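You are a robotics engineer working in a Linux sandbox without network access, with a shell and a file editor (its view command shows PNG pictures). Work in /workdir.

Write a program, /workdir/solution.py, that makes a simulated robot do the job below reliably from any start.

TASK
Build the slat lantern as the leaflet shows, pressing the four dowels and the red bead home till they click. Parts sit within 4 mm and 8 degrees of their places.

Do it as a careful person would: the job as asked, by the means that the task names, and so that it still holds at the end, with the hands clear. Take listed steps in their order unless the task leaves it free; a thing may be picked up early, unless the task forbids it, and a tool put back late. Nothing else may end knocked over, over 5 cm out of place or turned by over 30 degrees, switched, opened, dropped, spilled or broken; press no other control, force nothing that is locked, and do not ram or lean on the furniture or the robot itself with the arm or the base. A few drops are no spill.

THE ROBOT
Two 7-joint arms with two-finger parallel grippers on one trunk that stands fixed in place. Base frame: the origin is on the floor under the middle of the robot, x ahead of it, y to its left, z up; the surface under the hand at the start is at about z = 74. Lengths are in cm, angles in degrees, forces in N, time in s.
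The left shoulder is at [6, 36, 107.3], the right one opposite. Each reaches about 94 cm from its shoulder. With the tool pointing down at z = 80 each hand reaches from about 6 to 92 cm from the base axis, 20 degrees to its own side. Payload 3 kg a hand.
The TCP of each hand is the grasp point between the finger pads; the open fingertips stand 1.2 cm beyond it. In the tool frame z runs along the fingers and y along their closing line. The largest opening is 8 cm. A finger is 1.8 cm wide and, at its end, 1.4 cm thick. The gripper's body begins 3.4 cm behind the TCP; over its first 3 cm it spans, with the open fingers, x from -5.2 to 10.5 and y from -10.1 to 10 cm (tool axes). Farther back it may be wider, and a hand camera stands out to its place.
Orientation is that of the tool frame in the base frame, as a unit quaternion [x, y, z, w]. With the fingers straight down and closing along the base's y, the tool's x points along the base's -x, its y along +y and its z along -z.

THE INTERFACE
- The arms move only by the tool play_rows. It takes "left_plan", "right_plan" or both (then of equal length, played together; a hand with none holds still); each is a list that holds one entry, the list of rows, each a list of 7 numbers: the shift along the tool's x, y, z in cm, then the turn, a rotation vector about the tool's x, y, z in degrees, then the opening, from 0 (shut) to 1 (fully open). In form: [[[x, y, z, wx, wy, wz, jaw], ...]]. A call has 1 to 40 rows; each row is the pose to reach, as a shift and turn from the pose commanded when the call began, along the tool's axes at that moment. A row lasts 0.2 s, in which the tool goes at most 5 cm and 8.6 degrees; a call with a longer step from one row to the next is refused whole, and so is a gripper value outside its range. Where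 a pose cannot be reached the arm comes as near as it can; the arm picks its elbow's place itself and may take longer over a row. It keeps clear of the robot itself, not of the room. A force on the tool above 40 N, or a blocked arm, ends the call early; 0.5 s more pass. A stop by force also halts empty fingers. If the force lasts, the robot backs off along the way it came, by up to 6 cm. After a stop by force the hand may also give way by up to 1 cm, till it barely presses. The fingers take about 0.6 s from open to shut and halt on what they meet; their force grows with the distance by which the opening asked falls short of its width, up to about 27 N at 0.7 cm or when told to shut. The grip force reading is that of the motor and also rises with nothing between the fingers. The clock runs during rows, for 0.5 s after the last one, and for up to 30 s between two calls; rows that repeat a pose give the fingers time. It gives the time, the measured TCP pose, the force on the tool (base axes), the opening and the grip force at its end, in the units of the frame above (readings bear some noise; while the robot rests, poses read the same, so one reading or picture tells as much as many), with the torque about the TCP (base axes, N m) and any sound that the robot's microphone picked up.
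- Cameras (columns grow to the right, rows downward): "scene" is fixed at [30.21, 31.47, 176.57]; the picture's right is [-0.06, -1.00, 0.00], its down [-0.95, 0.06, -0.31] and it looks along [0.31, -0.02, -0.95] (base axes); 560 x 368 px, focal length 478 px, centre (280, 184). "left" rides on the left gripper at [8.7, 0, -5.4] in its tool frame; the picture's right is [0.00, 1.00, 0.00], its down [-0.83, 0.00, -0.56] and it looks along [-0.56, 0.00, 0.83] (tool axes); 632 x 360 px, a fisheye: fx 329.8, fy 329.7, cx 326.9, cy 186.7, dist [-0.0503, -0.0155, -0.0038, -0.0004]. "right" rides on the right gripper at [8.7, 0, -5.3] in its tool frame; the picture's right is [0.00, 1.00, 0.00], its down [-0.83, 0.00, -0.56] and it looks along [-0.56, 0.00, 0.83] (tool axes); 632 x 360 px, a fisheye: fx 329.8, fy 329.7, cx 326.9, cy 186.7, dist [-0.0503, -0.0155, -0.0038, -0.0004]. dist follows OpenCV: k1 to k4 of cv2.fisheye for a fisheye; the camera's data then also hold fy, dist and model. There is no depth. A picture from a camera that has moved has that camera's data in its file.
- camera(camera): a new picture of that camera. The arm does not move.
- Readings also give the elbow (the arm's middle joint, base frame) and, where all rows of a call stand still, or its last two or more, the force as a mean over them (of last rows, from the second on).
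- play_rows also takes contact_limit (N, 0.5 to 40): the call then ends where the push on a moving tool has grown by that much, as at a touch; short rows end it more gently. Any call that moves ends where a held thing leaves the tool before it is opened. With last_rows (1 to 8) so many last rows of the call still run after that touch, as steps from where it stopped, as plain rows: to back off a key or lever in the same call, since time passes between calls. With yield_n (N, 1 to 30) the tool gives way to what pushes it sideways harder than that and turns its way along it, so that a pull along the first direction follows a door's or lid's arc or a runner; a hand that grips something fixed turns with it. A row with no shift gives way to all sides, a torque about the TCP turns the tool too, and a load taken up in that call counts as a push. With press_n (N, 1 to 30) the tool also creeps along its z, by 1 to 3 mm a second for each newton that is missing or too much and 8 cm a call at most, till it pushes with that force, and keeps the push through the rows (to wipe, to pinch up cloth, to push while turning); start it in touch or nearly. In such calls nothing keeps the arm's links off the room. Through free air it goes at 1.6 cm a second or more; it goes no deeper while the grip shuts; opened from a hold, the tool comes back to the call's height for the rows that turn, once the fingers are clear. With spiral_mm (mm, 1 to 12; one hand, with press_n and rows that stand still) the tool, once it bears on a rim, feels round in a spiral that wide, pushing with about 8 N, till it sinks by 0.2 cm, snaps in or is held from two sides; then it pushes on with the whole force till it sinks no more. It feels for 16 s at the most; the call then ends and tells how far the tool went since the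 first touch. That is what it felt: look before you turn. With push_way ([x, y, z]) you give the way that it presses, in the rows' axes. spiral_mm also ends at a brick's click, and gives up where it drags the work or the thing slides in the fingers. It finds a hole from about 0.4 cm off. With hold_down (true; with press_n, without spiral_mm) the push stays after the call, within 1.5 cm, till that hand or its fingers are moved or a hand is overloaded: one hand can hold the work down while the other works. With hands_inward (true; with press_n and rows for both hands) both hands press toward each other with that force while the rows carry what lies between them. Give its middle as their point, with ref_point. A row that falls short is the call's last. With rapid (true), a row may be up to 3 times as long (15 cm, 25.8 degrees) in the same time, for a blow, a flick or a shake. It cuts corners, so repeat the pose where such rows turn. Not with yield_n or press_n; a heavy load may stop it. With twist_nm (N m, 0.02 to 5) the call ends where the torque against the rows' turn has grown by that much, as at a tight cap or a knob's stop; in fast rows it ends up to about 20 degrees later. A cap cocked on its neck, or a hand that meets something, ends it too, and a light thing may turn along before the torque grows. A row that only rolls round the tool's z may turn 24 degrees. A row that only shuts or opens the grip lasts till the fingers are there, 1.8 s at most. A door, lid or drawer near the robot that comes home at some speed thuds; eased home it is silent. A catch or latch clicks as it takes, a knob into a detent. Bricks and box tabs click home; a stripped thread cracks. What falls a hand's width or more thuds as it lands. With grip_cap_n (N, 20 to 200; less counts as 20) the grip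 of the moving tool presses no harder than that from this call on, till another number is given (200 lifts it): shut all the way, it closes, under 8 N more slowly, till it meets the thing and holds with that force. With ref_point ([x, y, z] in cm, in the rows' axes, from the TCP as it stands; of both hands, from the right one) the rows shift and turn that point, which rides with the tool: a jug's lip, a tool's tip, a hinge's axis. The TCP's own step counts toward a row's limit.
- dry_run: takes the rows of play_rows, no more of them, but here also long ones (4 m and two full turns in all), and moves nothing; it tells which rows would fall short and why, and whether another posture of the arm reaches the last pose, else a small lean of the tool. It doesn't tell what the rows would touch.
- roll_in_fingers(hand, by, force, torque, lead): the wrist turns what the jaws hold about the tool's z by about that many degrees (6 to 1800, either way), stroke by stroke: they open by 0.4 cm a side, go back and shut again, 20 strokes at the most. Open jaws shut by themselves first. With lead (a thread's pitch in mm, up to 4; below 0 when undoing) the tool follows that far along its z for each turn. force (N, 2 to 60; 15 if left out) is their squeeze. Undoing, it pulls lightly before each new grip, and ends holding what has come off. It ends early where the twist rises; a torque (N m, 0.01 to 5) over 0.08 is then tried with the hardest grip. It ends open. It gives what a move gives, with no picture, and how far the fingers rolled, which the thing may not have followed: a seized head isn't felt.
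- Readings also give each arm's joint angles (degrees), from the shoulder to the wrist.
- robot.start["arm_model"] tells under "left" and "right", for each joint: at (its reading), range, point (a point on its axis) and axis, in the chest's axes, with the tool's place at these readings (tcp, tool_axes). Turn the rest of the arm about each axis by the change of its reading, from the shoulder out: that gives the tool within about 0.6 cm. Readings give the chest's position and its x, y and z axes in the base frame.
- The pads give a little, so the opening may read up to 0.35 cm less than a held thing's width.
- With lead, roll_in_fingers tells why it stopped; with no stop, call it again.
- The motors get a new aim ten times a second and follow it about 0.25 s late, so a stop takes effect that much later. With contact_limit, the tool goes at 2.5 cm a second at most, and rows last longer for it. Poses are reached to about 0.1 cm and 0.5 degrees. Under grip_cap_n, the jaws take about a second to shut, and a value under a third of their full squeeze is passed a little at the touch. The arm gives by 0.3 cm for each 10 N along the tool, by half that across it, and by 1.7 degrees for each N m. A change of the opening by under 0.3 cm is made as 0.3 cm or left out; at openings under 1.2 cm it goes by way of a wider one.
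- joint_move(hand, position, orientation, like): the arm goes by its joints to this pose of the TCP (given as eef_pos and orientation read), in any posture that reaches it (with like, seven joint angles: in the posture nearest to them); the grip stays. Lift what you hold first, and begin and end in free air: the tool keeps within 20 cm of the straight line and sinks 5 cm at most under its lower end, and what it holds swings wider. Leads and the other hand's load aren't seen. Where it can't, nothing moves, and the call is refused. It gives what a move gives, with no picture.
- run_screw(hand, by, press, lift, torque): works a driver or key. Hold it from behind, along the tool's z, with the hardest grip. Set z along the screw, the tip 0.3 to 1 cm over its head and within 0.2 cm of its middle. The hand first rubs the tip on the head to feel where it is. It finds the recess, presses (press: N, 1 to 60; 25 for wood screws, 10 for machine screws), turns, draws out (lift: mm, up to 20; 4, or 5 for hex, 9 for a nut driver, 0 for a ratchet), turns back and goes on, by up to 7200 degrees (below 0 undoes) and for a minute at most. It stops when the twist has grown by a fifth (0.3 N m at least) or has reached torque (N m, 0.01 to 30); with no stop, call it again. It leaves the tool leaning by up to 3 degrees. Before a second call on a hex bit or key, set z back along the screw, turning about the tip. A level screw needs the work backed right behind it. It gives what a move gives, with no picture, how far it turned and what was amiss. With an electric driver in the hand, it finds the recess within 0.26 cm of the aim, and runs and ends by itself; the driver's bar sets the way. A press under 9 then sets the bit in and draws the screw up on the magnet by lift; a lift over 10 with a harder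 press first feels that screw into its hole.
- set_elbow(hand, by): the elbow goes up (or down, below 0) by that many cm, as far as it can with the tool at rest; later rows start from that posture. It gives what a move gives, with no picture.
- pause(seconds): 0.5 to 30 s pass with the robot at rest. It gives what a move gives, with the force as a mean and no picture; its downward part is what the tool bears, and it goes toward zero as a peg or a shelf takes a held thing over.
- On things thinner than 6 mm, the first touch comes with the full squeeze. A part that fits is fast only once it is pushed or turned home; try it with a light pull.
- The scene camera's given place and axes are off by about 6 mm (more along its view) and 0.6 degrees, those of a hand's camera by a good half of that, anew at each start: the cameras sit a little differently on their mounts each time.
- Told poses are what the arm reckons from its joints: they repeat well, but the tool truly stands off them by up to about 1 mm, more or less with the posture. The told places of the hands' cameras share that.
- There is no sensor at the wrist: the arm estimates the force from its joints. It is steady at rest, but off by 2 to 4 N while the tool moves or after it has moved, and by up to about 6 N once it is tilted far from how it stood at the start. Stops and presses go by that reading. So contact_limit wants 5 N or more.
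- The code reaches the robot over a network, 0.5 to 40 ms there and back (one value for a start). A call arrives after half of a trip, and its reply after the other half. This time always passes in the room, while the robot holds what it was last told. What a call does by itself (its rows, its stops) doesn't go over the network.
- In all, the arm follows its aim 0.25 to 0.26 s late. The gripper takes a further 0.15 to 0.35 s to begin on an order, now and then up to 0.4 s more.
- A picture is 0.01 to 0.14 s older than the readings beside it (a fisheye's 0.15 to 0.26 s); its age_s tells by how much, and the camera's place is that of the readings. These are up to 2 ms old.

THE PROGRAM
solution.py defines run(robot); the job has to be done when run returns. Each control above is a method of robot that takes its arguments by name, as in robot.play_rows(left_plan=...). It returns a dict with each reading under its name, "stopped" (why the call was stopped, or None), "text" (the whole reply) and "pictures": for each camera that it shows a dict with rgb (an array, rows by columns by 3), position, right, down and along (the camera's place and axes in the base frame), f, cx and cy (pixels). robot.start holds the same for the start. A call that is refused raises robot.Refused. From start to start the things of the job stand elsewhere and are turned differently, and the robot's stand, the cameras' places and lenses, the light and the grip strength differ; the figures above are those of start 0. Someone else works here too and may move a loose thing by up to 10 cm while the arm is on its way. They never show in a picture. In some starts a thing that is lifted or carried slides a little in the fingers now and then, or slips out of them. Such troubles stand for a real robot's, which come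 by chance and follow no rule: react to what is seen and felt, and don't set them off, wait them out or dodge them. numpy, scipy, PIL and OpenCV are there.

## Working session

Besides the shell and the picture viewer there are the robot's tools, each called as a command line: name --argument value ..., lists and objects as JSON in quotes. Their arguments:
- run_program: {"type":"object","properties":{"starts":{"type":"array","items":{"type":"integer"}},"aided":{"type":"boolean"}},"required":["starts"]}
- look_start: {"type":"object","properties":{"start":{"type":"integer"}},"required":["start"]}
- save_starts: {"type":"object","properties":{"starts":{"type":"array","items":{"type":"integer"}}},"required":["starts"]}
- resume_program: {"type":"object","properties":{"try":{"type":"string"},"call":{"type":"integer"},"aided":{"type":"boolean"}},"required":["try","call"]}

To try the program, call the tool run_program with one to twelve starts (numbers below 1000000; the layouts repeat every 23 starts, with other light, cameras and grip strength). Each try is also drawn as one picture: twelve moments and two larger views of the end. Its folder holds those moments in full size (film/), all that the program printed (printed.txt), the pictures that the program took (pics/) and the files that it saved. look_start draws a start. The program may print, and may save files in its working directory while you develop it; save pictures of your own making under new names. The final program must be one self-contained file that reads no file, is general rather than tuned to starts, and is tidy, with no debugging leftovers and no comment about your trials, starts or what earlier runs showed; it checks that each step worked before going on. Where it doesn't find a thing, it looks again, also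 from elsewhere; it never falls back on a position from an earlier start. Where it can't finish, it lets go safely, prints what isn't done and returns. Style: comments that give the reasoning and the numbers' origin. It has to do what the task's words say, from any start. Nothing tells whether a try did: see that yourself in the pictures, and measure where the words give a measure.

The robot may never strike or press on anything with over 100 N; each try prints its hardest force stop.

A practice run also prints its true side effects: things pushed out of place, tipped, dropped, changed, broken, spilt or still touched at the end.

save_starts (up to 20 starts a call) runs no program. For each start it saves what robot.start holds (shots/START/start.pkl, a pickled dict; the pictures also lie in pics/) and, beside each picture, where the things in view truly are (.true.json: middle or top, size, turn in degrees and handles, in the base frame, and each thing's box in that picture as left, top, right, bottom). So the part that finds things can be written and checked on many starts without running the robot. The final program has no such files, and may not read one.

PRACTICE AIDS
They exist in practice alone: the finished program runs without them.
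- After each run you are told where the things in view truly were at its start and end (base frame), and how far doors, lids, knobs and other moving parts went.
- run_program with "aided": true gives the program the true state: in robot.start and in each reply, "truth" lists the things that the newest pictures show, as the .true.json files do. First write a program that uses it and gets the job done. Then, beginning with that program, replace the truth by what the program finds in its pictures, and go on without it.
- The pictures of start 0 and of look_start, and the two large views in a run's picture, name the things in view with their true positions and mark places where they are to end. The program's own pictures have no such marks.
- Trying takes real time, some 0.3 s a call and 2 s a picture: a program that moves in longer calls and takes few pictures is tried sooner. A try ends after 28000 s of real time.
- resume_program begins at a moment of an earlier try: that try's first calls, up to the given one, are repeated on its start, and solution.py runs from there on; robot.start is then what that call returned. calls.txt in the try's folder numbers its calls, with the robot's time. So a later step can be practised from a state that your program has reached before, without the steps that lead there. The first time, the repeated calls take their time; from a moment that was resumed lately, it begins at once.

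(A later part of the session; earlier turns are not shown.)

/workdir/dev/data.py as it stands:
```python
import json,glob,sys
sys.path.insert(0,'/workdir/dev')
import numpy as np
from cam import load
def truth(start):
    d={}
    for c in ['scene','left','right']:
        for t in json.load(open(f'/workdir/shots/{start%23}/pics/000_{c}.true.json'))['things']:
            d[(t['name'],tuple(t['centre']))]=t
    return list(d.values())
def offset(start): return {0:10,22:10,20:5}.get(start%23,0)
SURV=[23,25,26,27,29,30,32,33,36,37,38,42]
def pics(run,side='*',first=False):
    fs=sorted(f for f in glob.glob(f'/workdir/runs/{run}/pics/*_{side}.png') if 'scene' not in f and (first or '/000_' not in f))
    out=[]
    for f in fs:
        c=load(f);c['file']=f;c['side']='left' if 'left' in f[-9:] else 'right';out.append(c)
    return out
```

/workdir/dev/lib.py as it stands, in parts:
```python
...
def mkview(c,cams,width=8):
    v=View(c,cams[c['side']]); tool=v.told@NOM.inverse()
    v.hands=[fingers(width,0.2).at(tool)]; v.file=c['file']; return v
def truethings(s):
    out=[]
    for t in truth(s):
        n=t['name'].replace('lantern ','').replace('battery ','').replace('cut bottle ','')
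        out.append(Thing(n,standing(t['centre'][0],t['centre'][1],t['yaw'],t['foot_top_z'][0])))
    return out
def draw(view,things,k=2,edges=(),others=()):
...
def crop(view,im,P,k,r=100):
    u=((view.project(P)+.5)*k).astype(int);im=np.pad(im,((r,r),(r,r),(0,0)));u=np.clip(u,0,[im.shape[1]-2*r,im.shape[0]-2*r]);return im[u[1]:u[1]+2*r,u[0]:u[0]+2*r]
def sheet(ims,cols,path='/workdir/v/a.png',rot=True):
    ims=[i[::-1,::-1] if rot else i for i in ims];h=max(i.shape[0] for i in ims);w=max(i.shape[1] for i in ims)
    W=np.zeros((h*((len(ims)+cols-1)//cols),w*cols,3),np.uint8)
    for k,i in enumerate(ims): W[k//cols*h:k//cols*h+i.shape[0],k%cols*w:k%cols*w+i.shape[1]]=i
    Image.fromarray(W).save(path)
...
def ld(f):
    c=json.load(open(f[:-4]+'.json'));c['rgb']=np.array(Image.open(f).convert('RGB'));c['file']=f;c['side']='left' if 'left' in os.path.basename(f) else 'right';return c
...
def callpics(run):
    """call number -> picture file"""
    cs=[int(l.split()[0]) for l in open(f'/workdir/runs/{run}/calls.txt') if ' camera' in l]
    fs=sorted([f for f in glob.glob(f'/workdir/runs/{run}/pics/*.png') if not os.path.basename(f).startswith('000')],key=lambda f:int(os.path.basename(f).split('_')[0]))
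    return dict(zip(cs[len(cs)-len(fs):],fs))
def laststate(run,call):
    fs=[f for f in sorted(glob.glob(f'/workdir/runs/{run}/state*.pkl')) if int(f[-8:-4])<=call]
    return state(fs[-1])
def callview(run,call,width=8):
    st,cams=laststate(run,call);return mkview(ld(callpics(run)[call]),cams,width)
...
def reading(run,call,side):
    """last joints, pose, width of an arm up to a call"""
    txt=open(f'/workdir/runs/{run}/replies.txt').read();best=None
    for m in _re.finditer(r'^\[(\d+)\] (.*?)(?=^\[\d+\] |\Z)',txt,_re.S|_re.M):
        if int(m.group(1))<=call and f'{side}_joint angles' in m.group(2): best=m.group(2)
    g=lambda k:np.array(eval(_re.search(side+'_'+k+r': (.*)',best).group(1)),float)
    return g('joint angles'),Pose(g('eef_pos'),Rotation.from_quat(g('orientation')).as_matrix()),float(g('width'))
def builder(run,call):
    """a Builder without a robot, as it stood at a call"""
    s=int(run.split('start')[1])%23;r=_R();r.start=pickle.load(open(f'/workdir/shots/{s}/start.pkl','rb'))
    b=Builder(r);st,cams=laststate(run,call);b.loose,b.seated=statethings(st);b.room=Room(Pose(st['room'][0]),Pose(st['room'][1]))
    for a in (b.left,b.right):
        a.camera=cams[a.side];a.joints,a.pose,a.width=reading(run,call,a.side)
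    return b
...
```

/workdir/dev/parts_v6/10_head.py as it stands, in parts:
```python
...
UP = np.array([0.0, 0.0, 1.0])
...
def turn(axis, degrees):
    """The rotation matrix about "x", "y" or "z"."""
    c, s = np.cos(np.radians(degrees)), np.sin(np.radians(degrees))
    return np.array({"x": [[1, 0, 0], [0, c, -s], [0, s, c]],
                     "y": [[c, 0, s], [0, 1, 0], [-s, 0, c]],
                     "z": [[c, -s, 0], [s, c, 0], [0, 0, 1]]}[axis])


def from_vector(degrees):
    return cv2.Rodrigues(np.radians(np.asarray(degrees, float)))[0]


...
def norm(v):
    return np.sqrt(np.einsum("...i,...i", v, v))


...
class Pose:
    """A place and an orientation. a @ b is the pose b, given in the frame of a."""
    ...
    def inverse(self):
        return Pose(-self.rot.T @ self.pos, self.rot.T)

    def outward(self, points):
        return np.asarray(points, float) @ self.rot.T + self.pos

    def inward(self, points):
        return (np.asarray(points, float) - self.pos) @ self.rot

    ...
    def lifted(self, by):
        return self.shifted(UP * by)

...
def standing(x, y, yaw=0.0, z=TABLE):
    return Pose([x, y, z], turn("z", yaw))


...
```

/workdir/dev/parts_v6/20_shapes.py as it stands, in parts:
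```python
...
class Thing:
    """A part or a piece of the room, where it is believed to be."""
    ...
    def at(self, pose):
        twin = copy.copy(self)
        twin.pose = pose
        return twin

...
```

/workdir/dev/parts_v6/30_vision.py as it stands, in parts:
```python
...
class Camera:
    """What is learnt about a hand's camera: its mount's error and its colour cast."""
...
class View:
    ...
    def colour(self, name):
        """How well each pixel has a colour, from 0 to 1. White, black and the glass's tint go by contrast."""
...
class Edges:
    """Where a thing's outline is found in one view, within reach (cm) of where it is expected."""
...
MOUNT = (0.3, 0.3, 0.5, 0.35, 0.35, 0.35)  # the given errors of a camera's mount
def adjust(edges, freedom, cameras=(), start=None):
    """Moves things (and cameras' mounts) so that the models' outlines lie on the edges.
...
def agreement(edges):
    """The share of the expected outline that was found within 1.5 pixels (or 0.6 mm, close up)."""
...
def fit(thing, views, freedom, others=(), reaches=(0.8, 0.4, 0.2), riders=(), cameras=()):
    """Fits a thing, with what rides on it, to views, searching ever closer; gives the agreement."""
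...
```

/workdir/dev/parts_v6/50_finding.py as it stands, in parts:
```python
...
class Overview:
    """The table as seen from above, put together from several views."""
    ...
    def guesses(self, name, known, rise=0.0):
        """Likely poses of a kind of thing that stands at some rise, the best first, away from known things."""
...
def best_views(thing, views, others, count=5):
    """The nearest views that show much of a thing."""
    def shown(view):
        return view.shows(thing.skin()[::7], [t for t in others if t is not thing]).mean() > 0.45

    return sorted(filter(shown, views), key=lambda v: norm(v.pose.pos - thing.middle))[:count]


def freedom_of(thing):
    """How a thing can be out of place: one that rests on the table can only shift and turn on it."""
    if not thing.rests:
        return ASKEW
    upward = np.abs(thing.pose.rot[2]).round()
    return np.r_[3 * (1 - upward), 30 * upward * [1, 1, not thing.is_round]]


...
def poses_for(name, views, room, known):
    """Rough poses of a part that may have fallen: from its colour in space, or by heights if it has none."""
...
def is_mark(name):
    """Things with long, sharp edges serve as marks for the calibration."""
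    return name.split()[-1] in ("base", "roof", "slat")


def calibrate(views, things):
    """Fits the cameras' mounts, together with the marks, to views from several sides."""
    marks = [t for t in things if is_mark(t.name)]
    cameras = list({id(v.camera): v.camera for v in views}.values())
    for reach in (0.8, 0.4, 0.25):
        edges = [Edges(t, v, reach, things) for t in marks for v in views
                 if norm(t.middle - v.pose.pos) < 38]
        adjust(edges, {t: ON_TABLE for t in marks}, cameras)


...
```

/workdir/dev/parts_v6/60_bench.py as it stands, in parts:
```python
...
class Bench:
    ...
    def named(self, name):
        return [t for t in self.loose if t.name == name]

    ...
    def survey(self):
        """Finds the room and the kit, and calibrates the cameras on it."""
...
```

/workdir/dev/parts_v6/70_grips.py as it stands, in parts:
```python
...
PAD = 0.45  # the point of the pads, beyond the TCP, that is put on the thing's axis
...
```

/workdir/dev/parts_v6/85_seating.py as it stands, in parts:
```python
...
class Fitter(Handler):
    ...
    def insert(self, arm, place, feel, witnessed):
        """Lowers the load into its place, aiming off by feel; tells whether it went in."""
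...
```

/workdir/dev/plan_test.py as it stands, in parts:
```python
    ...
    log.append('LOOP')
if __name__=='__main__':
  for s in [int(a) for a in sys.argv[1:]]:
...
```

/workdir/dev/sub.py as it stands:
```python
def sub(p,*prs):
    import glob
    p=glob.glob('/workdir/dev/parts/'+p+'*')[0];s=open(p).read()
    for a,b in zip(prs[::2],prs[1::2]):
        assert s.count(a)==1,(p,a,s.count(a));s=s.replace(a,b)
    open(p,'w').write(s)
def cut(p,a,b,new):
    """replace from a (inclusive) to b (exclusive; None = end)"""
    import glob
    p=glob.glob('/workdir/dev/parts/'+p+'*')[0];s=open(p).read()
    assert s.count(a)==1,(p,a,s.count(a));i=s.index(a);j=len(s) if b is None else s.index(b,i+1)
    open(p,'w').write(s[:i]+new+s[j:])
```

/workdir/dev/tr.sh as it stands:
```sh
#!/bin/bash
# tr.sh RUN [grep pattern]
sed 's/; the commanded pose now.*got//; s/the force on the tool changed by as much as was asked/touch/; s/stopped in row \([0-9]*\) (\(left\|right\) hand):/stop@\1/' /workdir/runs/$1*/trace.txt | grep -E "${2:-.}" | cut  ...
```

```bash
cd /workdir && cat dev/lib.py; dev/tr.sh 025_start113 'roof' 150 | head -5
```

```text
import glob,sys
sys.path.insert(0,'/workdir/dev')
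for _f in sorted(glob.glob('/workdir/dev/parts/*.py')): exec(compile(open(_f).read(),_f,'exec'))
from data import truth,offset,SURV,pics
from PIL import Image
np.set_printoptions(precision=3,suppress=True,linewidth=200)
NOM=Pose([8.66,0,-5.29],np.array([[0,1,0],[-0.8272,0,-0.5619],[-0.5619,0,0.8272]]).T)
def mkview(c,cams,width=8):
    v=View(c,cams[c['side']]); tool=v.told@NOM.inverse()
    v.hands=[fingers(width,0.2).at(tool)]; v.file=c['file']; return v
def truethings(s):
    out=[]
    for t in truth(s):
        n=t['name'].replace('lantern ','').replace('battery ','').replace('cut bottle ','')
        out.append(Thing(n,standing(t['centre'][0],t['centre'][1],t['yaw'],t['foot_top_z'][0])))
    return out
def draw(view,things,k=2,edges=(),others=()):
    im=cv2.resize(view.rgb.astype(np.uint8),None,fx=k,fy=k,interpolation=cv2.INTER_CUBIC)
    for t in things:
        for s in t.solids:
            p,n=outline(s,t.pose,view,3);P=t.pose.outward(p);P=P[view.shows(P,[o for o in others if o is not t])]
            for u in view.project(P): cv2.circle(im,tuple(((u+.5)*k-.5).round().astype(int)),0 if k<2 else 1,(0,255,255),-1)
    for e in edges:
        if e.view is view:
            for u in e.pixels: cv2.circle(im,tuple(((u+.5)*k-.5).round().astype(int)),1,(255,0,255),-1)
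    return im
def crop(view,im,P,k,r=100):
    u=((view.project(P)+.5)*k).astype(int);im=np.pad(im,((r,r),(r,r),(0,0)));u=np.clip(u,0,[im.shape[1]-2*r,im.shape[0]-2*r]);return im[u[1]:u[1]+2*r,u[0]:u[0]+2*r]
def sheet(ims,cols,path='/workdir/v/a.png',rot=True):
    ims=[i[::-1,::-1] if rot else i for i in ims];h=max(i.shape[0] for i in ims);w=max(i.shape[1] for i in ims)
    W=np.zeros((h*((len(ims)+cols-1)//cols),w*cols,3),np.uint8)
    for k,i in enumerate(ims): W[k//cols*h:k//cols*h+i.shape[0],k%cols*w:k%cols*w+i.shape[1]]=i
    Image.fromarray(W).save(path)
import pickle
def calibrated(s):
    m,T=pickle.load(open(f'/workdir/dev/cal/cal{s}.pkl','rb'))
    cams={'left':Camera(),'right':Camera()}
    for k in cams: cams[k].mount=m[k]
    return cams,[mkview(c,cams) for c in pics(f'007_start{s}')],[Thing(n,Pose(p,r)) for n,p,r in T]
def rect(v,pose,hx,hy,res):
    X,Y=np.meshgrid(np.arange(-hx,hx,1/res),np.arange(-hy,hy,1/res))
    return sample(v.rgb,v.project(pose.outward(np.stack([X,Y,0*X],-1)))).astype(np.uint8).copy()
def side(v,p,hx,z0,z1,res,grid=1,yaw=None):
    """vertical plane through p facing the camera, with a cm grid"""
    d=np.array(p,float)-v.pose.pos;a=heading(d)-90 if yaw is None else yaw;u=turn('z',a)[:,0]
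    X,Z=np.meshgrid(np.arange(-hx,hx,1/res),np.arange(z1,z0,-1/res))
    im=sample(v.rgb,v.project(np.array(p,float)+X[...,None]*u+Z[...,None]*UP)).astype(np.uint8).copy()
    for x in np.arange(-int(hx),hx,grid): im[::4,int(round((x+hx)*res))%im.shape[1]]=(0,255,255)
    for z in np.arange(0,z1,grid): im[int(round((z1-z)*res))%im.shape[0],::4]=(0,255,255)
    return im
def vray(v,uv):
    d=(np.array(uv,float)-v.centre)/v.focal;td=norm(d);th=td
    for _ in range(20): th=td/np.polyval([*v.lens[::-1],1],th*th)
    return v.pose.rot@np.r_[np.sin(th)*d/td,np.cos(th)]
def vtri(obs):
    A=np.zeros((3,3));b=np.zeros(3)
    for v,uv in obs:
        d=vray(v,uv);M=np.eye(3)-np.outer(d,d);A+=M;b+=M@v.pose.pos
    return np.linalg.solve(A,b)
def vonz(v,uv,z):
    d=vray(v,uv);return v.pose.pos+d*(z-v.pose.pos[2])/d[2]
import json,os
def ld(f):
    c=json.load(open(f[:-4]+'.json'));c['rgb']=np.array(Image.open(f).convert('RGB'));c['file']=f;c['side']='left' if 'left' in os.path.basename(f) else 'right';return c
def state(path):
    st=pickle.load(open(path,'rb'));cams={'left':Camera(),'right':Camera()}
    for k,m in zip(cams,st['mounts']): cams[k].mount,cams[k].grey=m[0],m[1]
    return st,cams
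def runpics(run,side='*'): return sorted(glob.glob(f'/workdir/runs/{run}/pics/*_{side}.png'))
def callpics(run):
    """call number -> picture file"""
    cs=[int(l.split()[0]) for l in open(f'/workdir/runs/{run}/calls.txt') if ' camera' in l]
    fs=sorted([f for f in glob.glob(f'/workdir/runs/{run}/pics/*.png') if not os.path.basename(f).startswith('000')],key=lambda f:int(os.path.basename(f).split('_')[0]))
    return dict(zip(cs[len(cs)-len(fs):],fs))
def laststate(run,call):
    fs=[f for f in sorted(glob.glob(f'/workdir/runs/{run}/state*.pkl')) if int(f[-8:-4])<=call]
    return state(fs[-1])
def callview(run,call,width=8):
    st,cams=laststate(run,call);return mkview(ld(callpics(run)[call]),cams,width)
def statethings(st):
    L=[Thing(n,Pose(p,r)) for n,p,r in st['loose']]
    return L,[Seated(n,[t for t in L if t.name==h][0],Pose(p,r)) for n,h,p,r in st['seated']]
import re as _re
class _R: pass
def reading(run,call,side):
    """last joints, pose, width of an arm up to a call"""
    txt=open(f'/workdir/runs/{run}/replies.txt').read();best=None
    for m in _re.finditer(r'^\[(\d+)\] (.*?)(?=^\[\d+\] |\Z)',txt,_re.S|_re.M):
        if int(m.group(1))<=call and f'{side}_joint angles' in m.group(2): best=m.group(2)
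    g=lambda k:np.array(eval(_re.search(side+'_'+k+r': (.*)',best).group(1)),float)
    return g('joint angles'),Pose(g('eef_pos'),Rotation.from_quat(g('orientation')).as_matrix()),float(g('width'))
def builder(run,call):
    """a Builder without a robot, as it stood at a call"""
    s=int(run.split('start')[1])%23;r=_R();r.start=pickle.load(open(f'/workdir/shots/{s}/start.pkl','rb'))
    b=Builder(r);st,cams=laststate(run,call);b.loose,b.seated=statethings(st);b.room=Room(Pose(st['room'][0]),Pose(st['room'][1]))
    for a in (b.left,b.right):
        a.camera=cams[a.side];a.joints,a.pose,a.width=reading(run,call,a.side)
    return b
def trace(*a): pass
def snap(*a): pass
[343] anyhow roof []
[343] missing roof None None
[366] anyhow roof []
[366] missing roof None None
[388] anyhow roof []
```

```bash
cd /workdir && cat >> dev/lib.py <<'E'
def tourviews(run,call,n=10,statecall=None):
    """the last n pictures up to a call"""
    cp=callpics(run);ks=[k for k in cp if k<=call][-n:];st,cams=laststate(run,statecall or call)
    return [mkview(ld(cp[k]),cams,reading(run,k,ld(cp[k])['side'])[2]) for k in ks]
E
cat > /tmp/d12.py <<'E'
import sys; sys.path.insert(0,'/workdir/dev')
from lib import *
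ims=[]
for run,call,pose in (('025_start113',25,standing(88.8,-13.6,94)),('025_start96',410,Pose([77.2,.87,76.15],from_vector([-1.2,-19.5,7.3])))):
    b=builder(run,call);V=tourviews(run,call);t=Thing('roof',pose);oth=[*b.things,b.room.leaflet]
    bv=best_views(t,V,oth)
    print(run,len(bv),[round(fit(t.at(pose),[v],freedom_of(t),oth,(0.5,.3)),2) for v in bv],fit(t.at(pose),bv,freedom_of(t),oth,(1,0.5,.3)))
    print([(g.pose.pos.round(1),round(g.pose.yaw)) for g in Overview(V,b.room).guesses('roof',b.things)])
    print([(p.pos.round(1),round(p.tilt)) for p in poses_for('roof',V,b.room,b.things)][::3])
    for v in bv[:3]:
        ims.append(crop(v,draw(v,[t],1,others=oth),t.middle,1,100));w=(v.colour('wood')*255).astype(np.uint8);ims.append(crop(v,np.dstack([w]*3),t.middle,1,100))
sheet(ims,6)
E
python3 /tmp/d12.py
```

```text
025_start113 5 [np.float64(0.66), np.float64(0.77), np.float64(0.56), np.float64(0.64), np.float64(0.57)] 0.4297520661157025
[(array([ 88.9, -13.5,  74. ]), 5), (array([ 82.2, -13.2,  74. ]), 80), (array([81.6, -5.2, 74. ]), 65)]
[(array([ 87.1, -11.2,  74.5]), 15), (array([ 77.1, -12.5,  78.6]), 83)]
025_start96 5 [np.float64(0.59), np.float64(0.76), np.float64(0.77), np.float64(0.43), np.float64(0.59)] 0.5933806146572104
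[(array([ 92.2, -17.9,  74. ]), 75), (array([77.6,  1.5, 74. ]), 10), (array([77.2, -5.2, 74. ]), 85)]
[(array([73. , -0.1, 74.7]), 39)]
```

View /workdir/v/a.png

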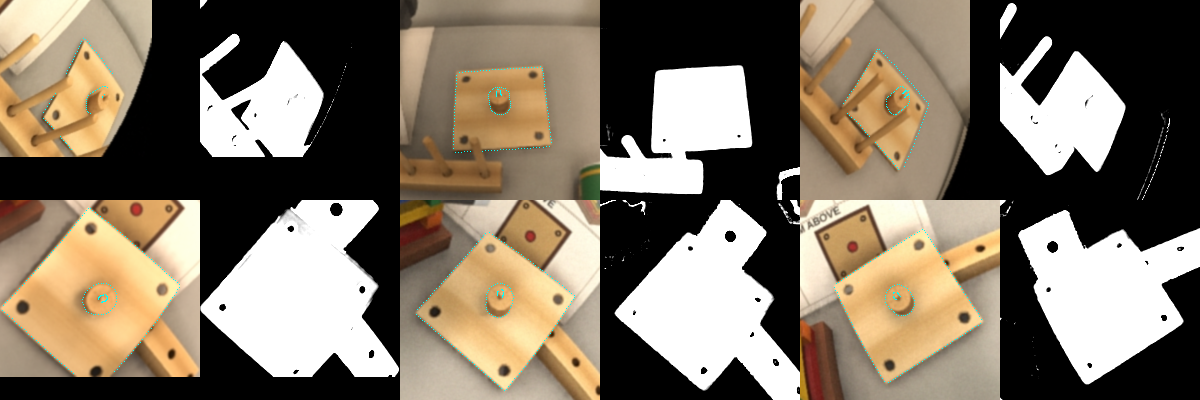

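```bash
cd /workdir && cat > /tmp/d12.py <<'E'
import sys; sys.path.insert(0,'/workdir/dev')
from lib import *
run,call,pose='025_start113',25,standing(88.8,-13.6,94)
b=builder(run,call);V=tourviews(run,call);t=Thing('roof',pose);oth=[*b.things,b.room.leaflet]
bv=best_views(t,V,oth)
for v in bv:
    u=t.at(pose);s=fit(u,[v],freedom_of(t),oth,(0.5,.3));e=Edges(u,v,.2,oth);print(v.file[-14:],v.pose.pos.round(0),round(s,2),u.pose.pos[:2],round(u.pose.yaw,1),e.expected,len(e.points))
print(b.left.camera.mount,b.right.camera.mount)
# scores of all things in all surveys
for r in sorted(glob.glob('/workdir/runs/025_*')):
    run=os.path.basename(r);c=int(sorted(glob.glob(r+'/state*'))[0][-8:-4]);b=builder(run,c);V=tourviews(run,c,11);oth=[*b.things,b.room.leaflet]
    S=sorted((round(fit(t,best_views(t,V,oth),freedom_of(t),oth,(.3,)),2),t.name) for t in b.loose);print(run,len(b.things),[(float(a),n) for a,n in S[:4]])
E
python3 /tmp/d12.py
```

```text
s/016_left.png [ 65.   2. 100.] 0.66 [ 88.535 -13.957] 93.5 29 19
/025_right.png [ 68. -17. 108.] 0.77 [ 88.949 -13.531] 94.0 65 50
/027_right.png [ 60.  -6. 101.] 0.56 [ 88.007 -13.189] 93.5 50 36
/030_right.png [ 59.  -3. 102.] 0.64 [ 89.209 -13.704] 93.5 55 35
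s/013_left.png [60. 16. 99.] 0.57 [ 88.794 -14.002] 94.1 35 22
[ 0.089 -0.31  -0.351 -0.265 -0.05   0.279] [-0.375 -0.497 -0.276 -0.807  1.096  0.341]
025_start101 20 [(0.72, 'shade'), (0.75, 'orange slat'), (0.76, 'blue slat'), (0.76, 'rack')]
025_start102 20 [(0.7, 'shade'), (0.74, 'orange slat'), (0.76, 'blue slat'), (0.81, 'rack')]
025_start105 20 [(0.58, 'orange slat'), (0.72, 'shade'), (0.77, 'rack'), (0.78, 'roof')]
025_start106 20 [(0.73, 'orange slat'), (0.75, 'orange slat'), (0.75, 'rack'), (0.75, 'shade')]
025_start110 20 [(0.62, 'shade'), (0.78, 'base'), (0.78, 'orange slat'), (0.78, 'rack')]
025_start111 20 [(0.72, 'shade'), (0.74, 'orange slat'), (0.75, 'orange slat'), (0.76, 'rack')]
025_start113 19 [(0.56, 'rack'), (0.61, 'shade'), (0.75, 'orange slat'), (0.79, 'green slat')]
025_start114 20 [(0.76, 'shade'), (0.77, 'orange slat'), (0.78, 'rack'), (0.81, 'orange slat')]
025_start92 20 [(0.7, 'shade'), (0.74, 'rack'), (0.77, 'orange slat'), (0.79, 'orange slat')]
025_start96 20 [(0.6, 'roof'), (0.66, 'shade'), (0.72, 'orange slat'), (0.77, 'rack')]
025_start97 20 [(0.58, 'orange slat'), (0.75, 'shade'), (0.76, 'yellow slat'), (0.78, 'rack')]
025_start98 20 [(0.64, 'roof'), (0.73, 'rack'), (0.78, 'orange slat'), (0.84, 'orange slat')]
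```

```bash
cd /workdir && cat > dev/survey_test.py <<'E'
"""replays the survey of runs offline and compares with the true places"""
import sys; sys.path.insert(0,'/workdir/dev')
import lib
from lib import *
def replay(run,verbose=False):
    r='/workdir/runs/'+run;c=int(sorted(glob.glob(r+'/state*'))[0][-8:-4]);b=builder(run,c);s=int(run.split('start')[1])%23
    cp=callpics(run);ks=[k for k in cp if k<=c]
    for a in (b.left,b.right): a.camera=Camera()
    cams={'left':b.left.camera,'right':b.right.camera};V=[mkview(ld(cp[k]),cams) for k in ks]
    b.loose,b.seated=[],[]
    b.right.move=b.left.move=lambda *a,**k:None;b.look=lambda arm:V[0];b.tour=lambda:V[1:]
    if verbose:
        cal=lib.calibrate
        def calv(views,things,*a):
            print([(t.name,t.pose.pos[:2].round(1).tolist()) for t in things if t.pose.pos[1]<20]);cal(views,things,*a);print(cams['left'].mount,cams['right'].mount)
        lib.calibrate=calv
    b.survey();got={k:c.mount.copy() for k,c in cams.items()}
    T=[t for t in truethings(s) if t.name!='dowel'];err=[]
    for t in T:
        m=[u for u in b.loose if u.name==t.name];err.append((min([norm(u.pose.pos-t.pose.pos) for u in m]+[99]),t.name))
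    oth=[*b.things,b.room.leaflet]
    S=sorted((round(float(fit(t.at(t.pose),best_views(t,V,oth),freedom_of(t),[o for o in oth if o is not t],(.3,))),2),t.name) for t in b.loose)
    print(run[4:],len(b.things),'err %.2f %s'%max(err),S[:2],'R',got['right'].round(2),flush=True)
if __name__=='__main__':
    v='-v' in sys.argv
    for p in sys.argv[1:]:
        for r in sorted(glob.glob('/workdir/runs/'+p)): replay(os.path.basename(r),v)
E
python3 dev/survey_test.py 025_start113 -v
```

```text
[('base', [73.2, 15.6]), ('roof', [88.9, -13.6])]
[ 0.102 -0.352 -0.345 -0.355 -0.062  0.338] [-0.329 -0.512 -0.298 -0.829  1.043  0.338]
[('base', [72.9, 15.7]), ('rack', [79.2, -6.6]), ('shade', [65.2, -0.7]), ('tea light', [61.3, 15.1])]
[ 0.089 -0.31  -0.351 -0.265 -0.05   0.279] [-0.375 -0.497 -0.276 -0.807  1.096  0.341]
start113 19 err 99.00 roof [(0.56, 'rack'), (0.61, 'shade')] R [-0.38 -0.5  -0.28 -0.81  1.1   0.34]
```

```bash
cd /workdir && cat > /tmp/d13.py <<'E'
import sys; sys.path.insert(0,'/workdir/dev')
from lib import *
run='025_start113';b=builder(run,25);V=tourviews(run,25,11);T=[t for t in truethings(21) if t.name!='dowel']
T+=[t for t in b.things if t.kind in('rack','dowel')]
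R=[v for v in V if 'right' in v.file];cam=R[0].camera
def rep():
    print(cam.mount)
    for v in R: print('  ',v.pose.pos.round(),[(t.name[:2],round(agreement([Edges(t,v,.2,T)]),2),Edges(t,v,.2,T).expected) for t in T if (is_mark(t.name) or t.kind=='rack') and norm(t.middle-v.pose.pos)<38 and Edges(t,v,.2,T).expected>10])
rep();ims=[draw(v,T,1) for v in R]
cam.mount=np.zeros(6)
for reach in (.8,.4,.25): adjust([Edges(t,v,reach,T) for t in T for v in R if t.kind in('base','slat','roof')],{},[cam])
rep();sheet(ims,2)
E
python3 /tmp/d13.py
```

```text
[-0.375 -0.497 -0.276 -0.807  1.096  0.341]
   [ 49. -13. 105.] []
   [ 68. -17. 108.] [('ra', np.float64(0.29), 55)]
   [ 60.  -6. 101.] [('ba', np.float64(0.95), 84), ('ra', np.float64(0.48), 66)]
   [ 59.  -3. 102.] [('ba', np.float64(0.99), 69), ('ra', np.float64(0.51), 65)]
[ 0.121  0.077 -0.411  0.011  0.294  0.037]
   [ 50. -13. 106.] []
   [ 68. -17. 108.] [('ra', np.float64(0.31), 55)]
   [ 60.  -6. 102.] [('ba', np.float64(0.98), 84), ('ra', np.float64(0.22), 64)]
   [ 59.  -2. 103.] [('ba', np.float64(0.99), 68), ('ra', np.float64(0.18), 65)]
```

View /workdir/v/a.png

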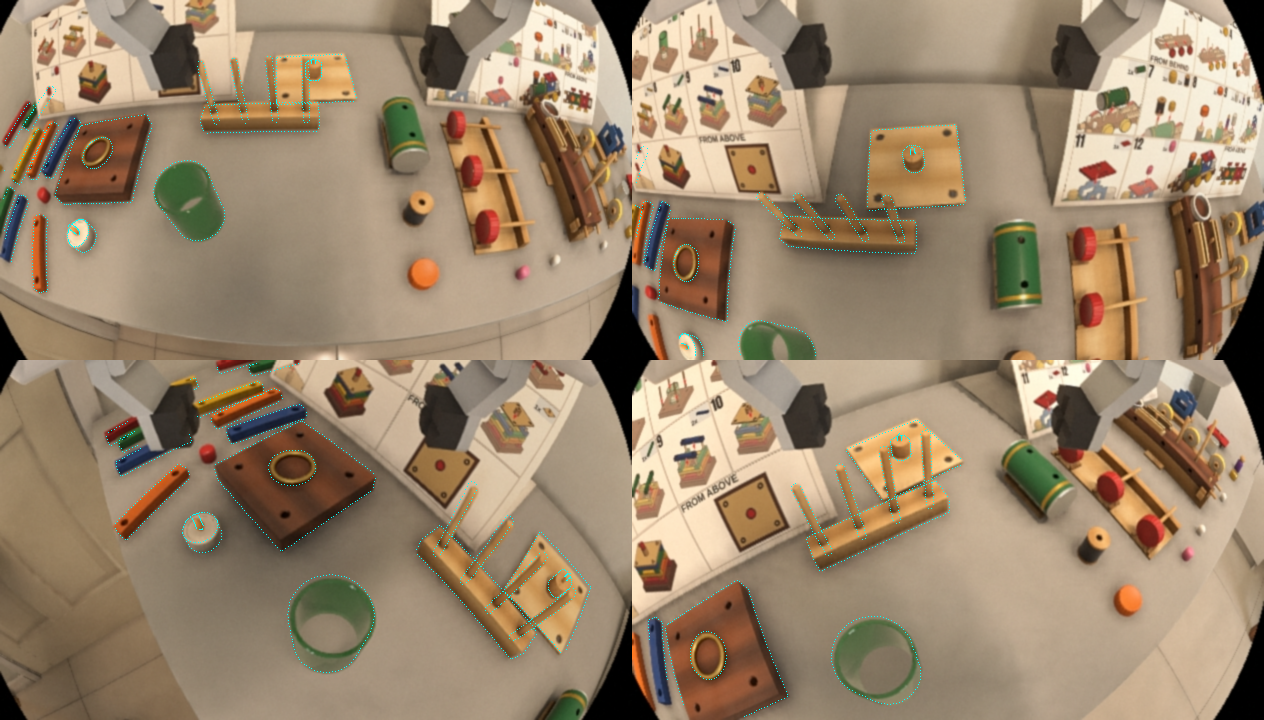

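```bash
cd /workdir && python3 - <<'E'
s=open('dev/survey_test.py').read()
s=s.replace("""    print(run[4:],len(b.things),'err %.2f %s'%max(err),S[:2],'R',got['right'].round(2),flush=True)""",
"""    rk=b.named('rack');re_=norm(rk[0].pose.pos-[79.5,-6.5+offset(s),74]) if rk else 9
    print(run[9:],len(b.things),'%.2f %s'%max(err),'rack %.2f'%re_,'mean %.3f'%np.mean([min(e[0],1) for e in err]),*S[0],'R %.1f'%norm(got['right']/MOUNT),flush=True)""")
open('dev/survey_test.py','w').write(s)
E
export OMP_NUM_THREADS=1
(python3 dev/survey_test.py '025_start9*' '025_start10[12]' > /tmp/a1 & python3 dev/survey_test.py '025_start11*' '025_start10[56]' > /tmp/a2; wait); cat /tmp/a1 /tmp/a2 > /tmp/A
python3 - <<'E'
import sys; sys.path.insert(0,'/workdir/dev')
from sub import *
sub('50','("base", "roof", "slat")','("base", "roof", "rack", "slat")','v.pose.pos) < 38]','v.pose.pos) < 50]')
E
(python3 dev/survey_test.py '025_start9*' '025_start10[12]' > /tmp/a1 & python3 dev/survey_test.py '025_start11*' '025_start10[56]' > /tmp/a2; wait); cat /tmp/a1 /tmp/a2 | paste -d'|' /tmp/A -
```

```text
92 20 0.17 roof rack 0.14 mean 0.075 0.7 shade R 1.0|92 20 0.16 roof rack 0.13 mean 0.074 0.72 shade R 1.0
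96 20 0.20 roof rack 0.07 mean 0.138 0.59 roof R 3.2|96 20 0.16 yellow slat rack 0.03 mean 0.127 0.69 shade R 2.4
97 20 0.19 roof rack 0.13 mean 0.130 0.58 orange slat R 2.1|97 20 0.19 roof rack 0.16 mean 0.132 0.6 orange slat R 2.2
98 20 0.20 orange slat rack 0.16 mean 0.146 0.64 roof R 1.9|98 20 0.20 orange slat rack 0.18 mean 0.149 0.6 roof R 1.7
101 20 0.23 roof rack 0.15 mean 0.137 0.72 shade R 1.3|101 20 0.22 roof rack 0.14 mean 0.131 0.73 shade R 1.7
102 20 0.14 yellow slat rack 0.08 mean 0.095 0.71 shade R 1.7|102 20 0.15 shade rack 0.08 mean 0.092 0.71 orange slat R 1.1
110 20 0.20 roof rack 0.15 mean 0.130 0.62 shade R 1.7|110 20 0.22 roof rack 0.16 mean 0.134 0.62 shade R 1.6
111 20 0.26 base rack 0.14 mean 0.179 0.72 shade R 1.3|111 20 0.25 base rack 0.13 mean 0.183 0.73 shade R 1.7
113 19 99.00 roof rack 0.20 mean 0.194 0.56 rack R 4.5|113 20 0.22 red slat rack 0.13 mean 0.143 0.64 shade R 1.3
114 20 0.20 orange slat rack 0.15 mean 0.147 0.76 shade R 2.3|114 20 0.22 orange slat rack 0.16 mean 0.154 0.77 shade R 2.0
105 20 0.15 roof rack 0.09 mean 0.093 0.58 orange slat R 2.4|105 20 0.16 roof rack 0.09 mean 0.095 0.6 orange slat R 2.3
106 20 0.18 tea light rack 0.10 mean 0.127 0.73 orange slat R 2.6|106 20 0.18 tea light rack 0.11 mean 0.132 0.73 orange slat R 2.4
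```

```bash
cd /workdir && cat > /tmp/d14.py <<'E'
import sys; sys.path.insert(0,'/workdir/dev')
from lib import *
run='025_start110';b=builder(run,62);j,pose,w=reading(run,62,'left');v=callview(run,62,w)
own=Pose([-.11,0,5.43],from_vector([0,179.8,0]));ims=[]
for slide in (0,.5,1,1.5,2):
    t=Thing('shade',(pose@own).lifted(-slide));p0=t.pose
    s=fit(t,[v],(1,.1,1,.6,8,0),b.things,(1,.5,.25,.15));print(slide,round(s,2),(pose@own).inverse().outward(t.pose.pos),t.pose.tilt)
    ims.append(crop(v,draw(v,[t],1),t.middle,1,130))
sheet(ims,5)
E
python3 /tmp/d14.py; grep -h "load shade" runs/025_*/trace.txt | cut -c1-90
```

```text
0 0.33 [-1.988  0.072  0.228] 38.73444718348911
0.5 0.35 [-2.201  0.008  0.206] 40.15673371828132
1 0.27 [-2.123 -0.075 -0.422] 31.596768604681237
1.5 0.32 [-0.951 -0.482 -1.336] 7.751822792877664
2 0.32 [-0.947 -0.48  -1.341] 7.6445589171154
[65] load shade 0.69 (0.06,0.11,0.08 r[ 0.3 -0.9  0. ])
[48] load shade 0.61 (0.02,0.10,0.03 r[-0.4 -0.6 -0. ])
[77] load shade 0.73 (-0.15,-0.04,0.28 r[ 0.1  0.7 -0. ])
[64] load shade 0.70 (0.03,-0.02,-0.00 r[-0.8 -0.7 -0. ])
[62] load shade 0.34 (-1.99,0.07,0.23 r[-5.4 38.5  0. ])
[64] load shade 0.21 (-4.19,-0.07,-0.93 r[ 3.8 33.8  0. ])
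[95] load shade 0.31 (-1.30,-0.05,-0.17 r[ 4.4  2.7 -0. ])
[97] load shade 0.33 (-2.36,-0.08,-0.24 r[ 0.1 23.9 -0. ])
[64] load shade 0.84 (0.06,0.08,-0.08 r[-0.4 -2.  -0. ])
[66] load shade 0.77 (-0.00,-0.03,0.04 r[0. 0. 0.])
[64] load shade 0.66 (0.06,0.02,-0.03 r[-0.4 -1.2 -0. ])
[77] load shade 0.68 (0.06,0.09,0.04 r[-0.6 -1.9 -0. ])
[48] load shade 0.76 (0.09,0.13,-0.04 r[-0.4 -1.8 -0. ])
[85] load shade 0.64 (-0.25,-0.10,0.21 r[-0.3  1.2  0. ])
[100] load shade 0.71 (-0.05,0.01,0.03 r[-0.2 -1.4 -0. ])
```

View /workdir/v/a.png

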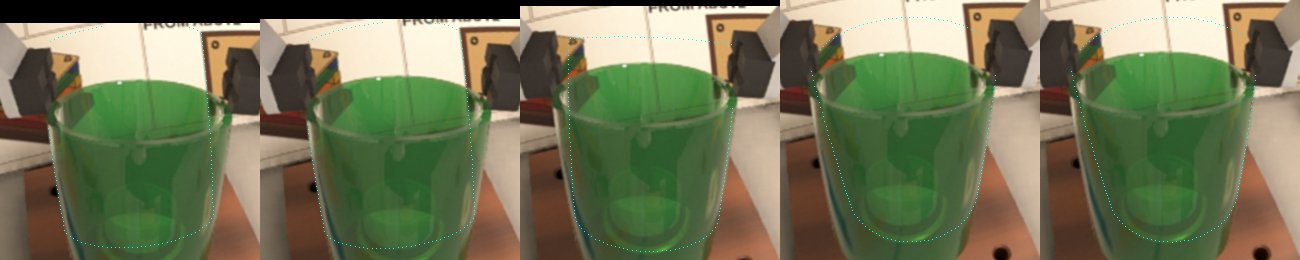

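```bash
cd /workdir && sed -i 's/for slide in (0,.5,1,1.5,2):/for slide in (1.8,2.1,2.4,2.7,3):/; s/(1,.5,.25,.15)/(.4,.25,.15)/' /tmp/d14.py && python3 /tmp/d14.py; grep -h -B3 "held thing left\|slipped out" runs/02[25]_*/trace.txt | grep -h "gripped\|TROUBLE\|lifted" | cut -c1-110 | head -40
```

```text
1.8 0.23 [-0.084 -0.083 -1.743] 0.9090289025140621
2.1 0.28 [ 0.336 -0.146 -1.736] 8.558485271963843
2.4 0.23 [-0.274 -0.128 -1.693] 0.3528554598754129
2.7 0.29 [-0.057 -0.194 -2.956] 2.3345841801431972
3 0.27 [-0.021 -0.218 -3.008] 3.1864346318576566
[427] TROUBLE the blue slat doesn't go in
[432] TROUBLE the left hand was stopped on its way (stopped in row 10 (left hand): the held thing left the too
[140] gripped dowel 0.76 [ 0.8 -1.4  0. ] (3.00,0.00,8.52 r[   0. -160.    0.])
[141] lifted None 0.76 [ 1.5 -1.3 -0.9]
[142] TROUBLE the left hand was stopped on its way (stopped in row 12 (left hand): the held thing left the too
[30] gripped dowel 0.78 [-1.   0.4  1.3] (0.61,-0.00,8.91 r[  -0.  -176.1   -0. ])
[31] lifted stopped in row 4 (left hand): the held thing left the tool; the commanded pose is now the measured
[31] TROUBLE the dowel has slipped out of the fingers
[384] gripped roof 2.18 [ 2.3 -1.2  0.1] (-1.45,0.00,1.93 r[-114.2   90.7  -46.2])
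[385] lifted None 2.18 [-0.6 -2.5 -0.4]
[387] TROUBLE the right hand was stopped on its way (stopped in row 10 (right hand): the held thing left the t
```

View /workdir/v/a.png

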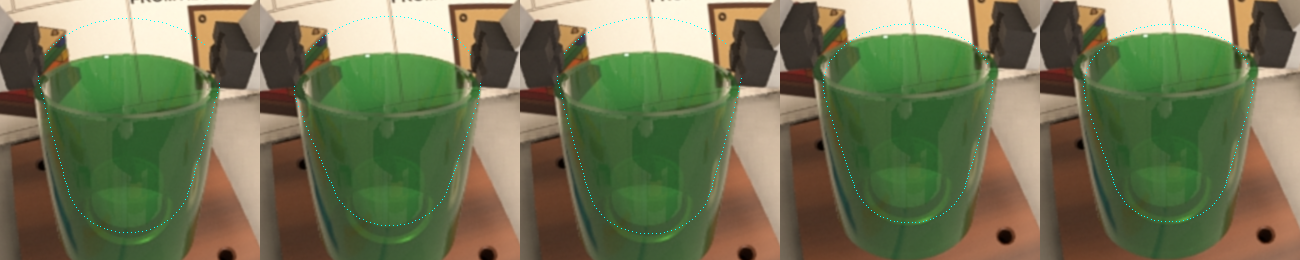

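```bash
cd /workdir && cat > /tmp/d14.py <<'E'
import sys; sys.path.insert(0,'/workdir/dev')
from lib import *
run='025_start110';b=builder(run,62);j,pose,w=reading(run,62,'left');v=callview(run,62,w)
own=Pose([-.11,0,5.43],from_vector([0,179.8,0]));ims=[];R=[]
for slide,tilt in itertools.product((0,1,2),(-30,-15,0,15,30)):
    p=pose@Pose([0,0,PAD],turn('y',tilt))@Pose([0,0,slide-PAD])@own
    t=Thing('shade',p)
    s=fit(t,[v],(1,.1,1,.6,8,0),b.things,(1,.5,.25,.15));top=pose.inward(t.pose.outward(UP*6.6));print(slide,tilt,round(s,2),top,round(t.pose.tilt),end=' | ' if tilt<30 else '\n')
    R.append((s,crop(v,draw(v,[t],1),t.middle,1,150)))
sheet([r[1] for r in sorted(R,key=lambda r:-r[0])[:2]],5)
E
python3 /tmp/d14.py
```

```text
0 -30 0.27 [-2.043  0.532  3.667] 22 | 0 -15 0.34 [-3.987  0.383 -0.036] 37 | 0 0 0.33 [-2.2    0.649  0.052] 39 | 0 15 0.38 [-0.527  0.089 -1.04 ] 23 | 0 30 0.38 [-0.529  0.088 -1.011] 23
1 -30 0.3 [-1.129  0.429  1.142] 21 | 1 -15 0.2 [ 0.122 -0.141  1.096] 26 | 1 0 0.27 [-1.413 -0.288  0.26 ] 32 | 1 15 0.29 [0.382 0.039 0.21 ] 14 | 1 30 0.78 [0.386 0.063 0.971] 19
2 -30 0.3 [-1.158  0.421  1.156] 20 | 2 -15 0.28 [-0.204  0.183  1.519] 19 | 2 0 0.33 [ 0.314 -0.011  0.23 ] 6 | 2 15 0.78 [0.39  0.062 0.97 ] 19 | 2 30 0.78 [0.389 0.062 0.97 ] 19
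```

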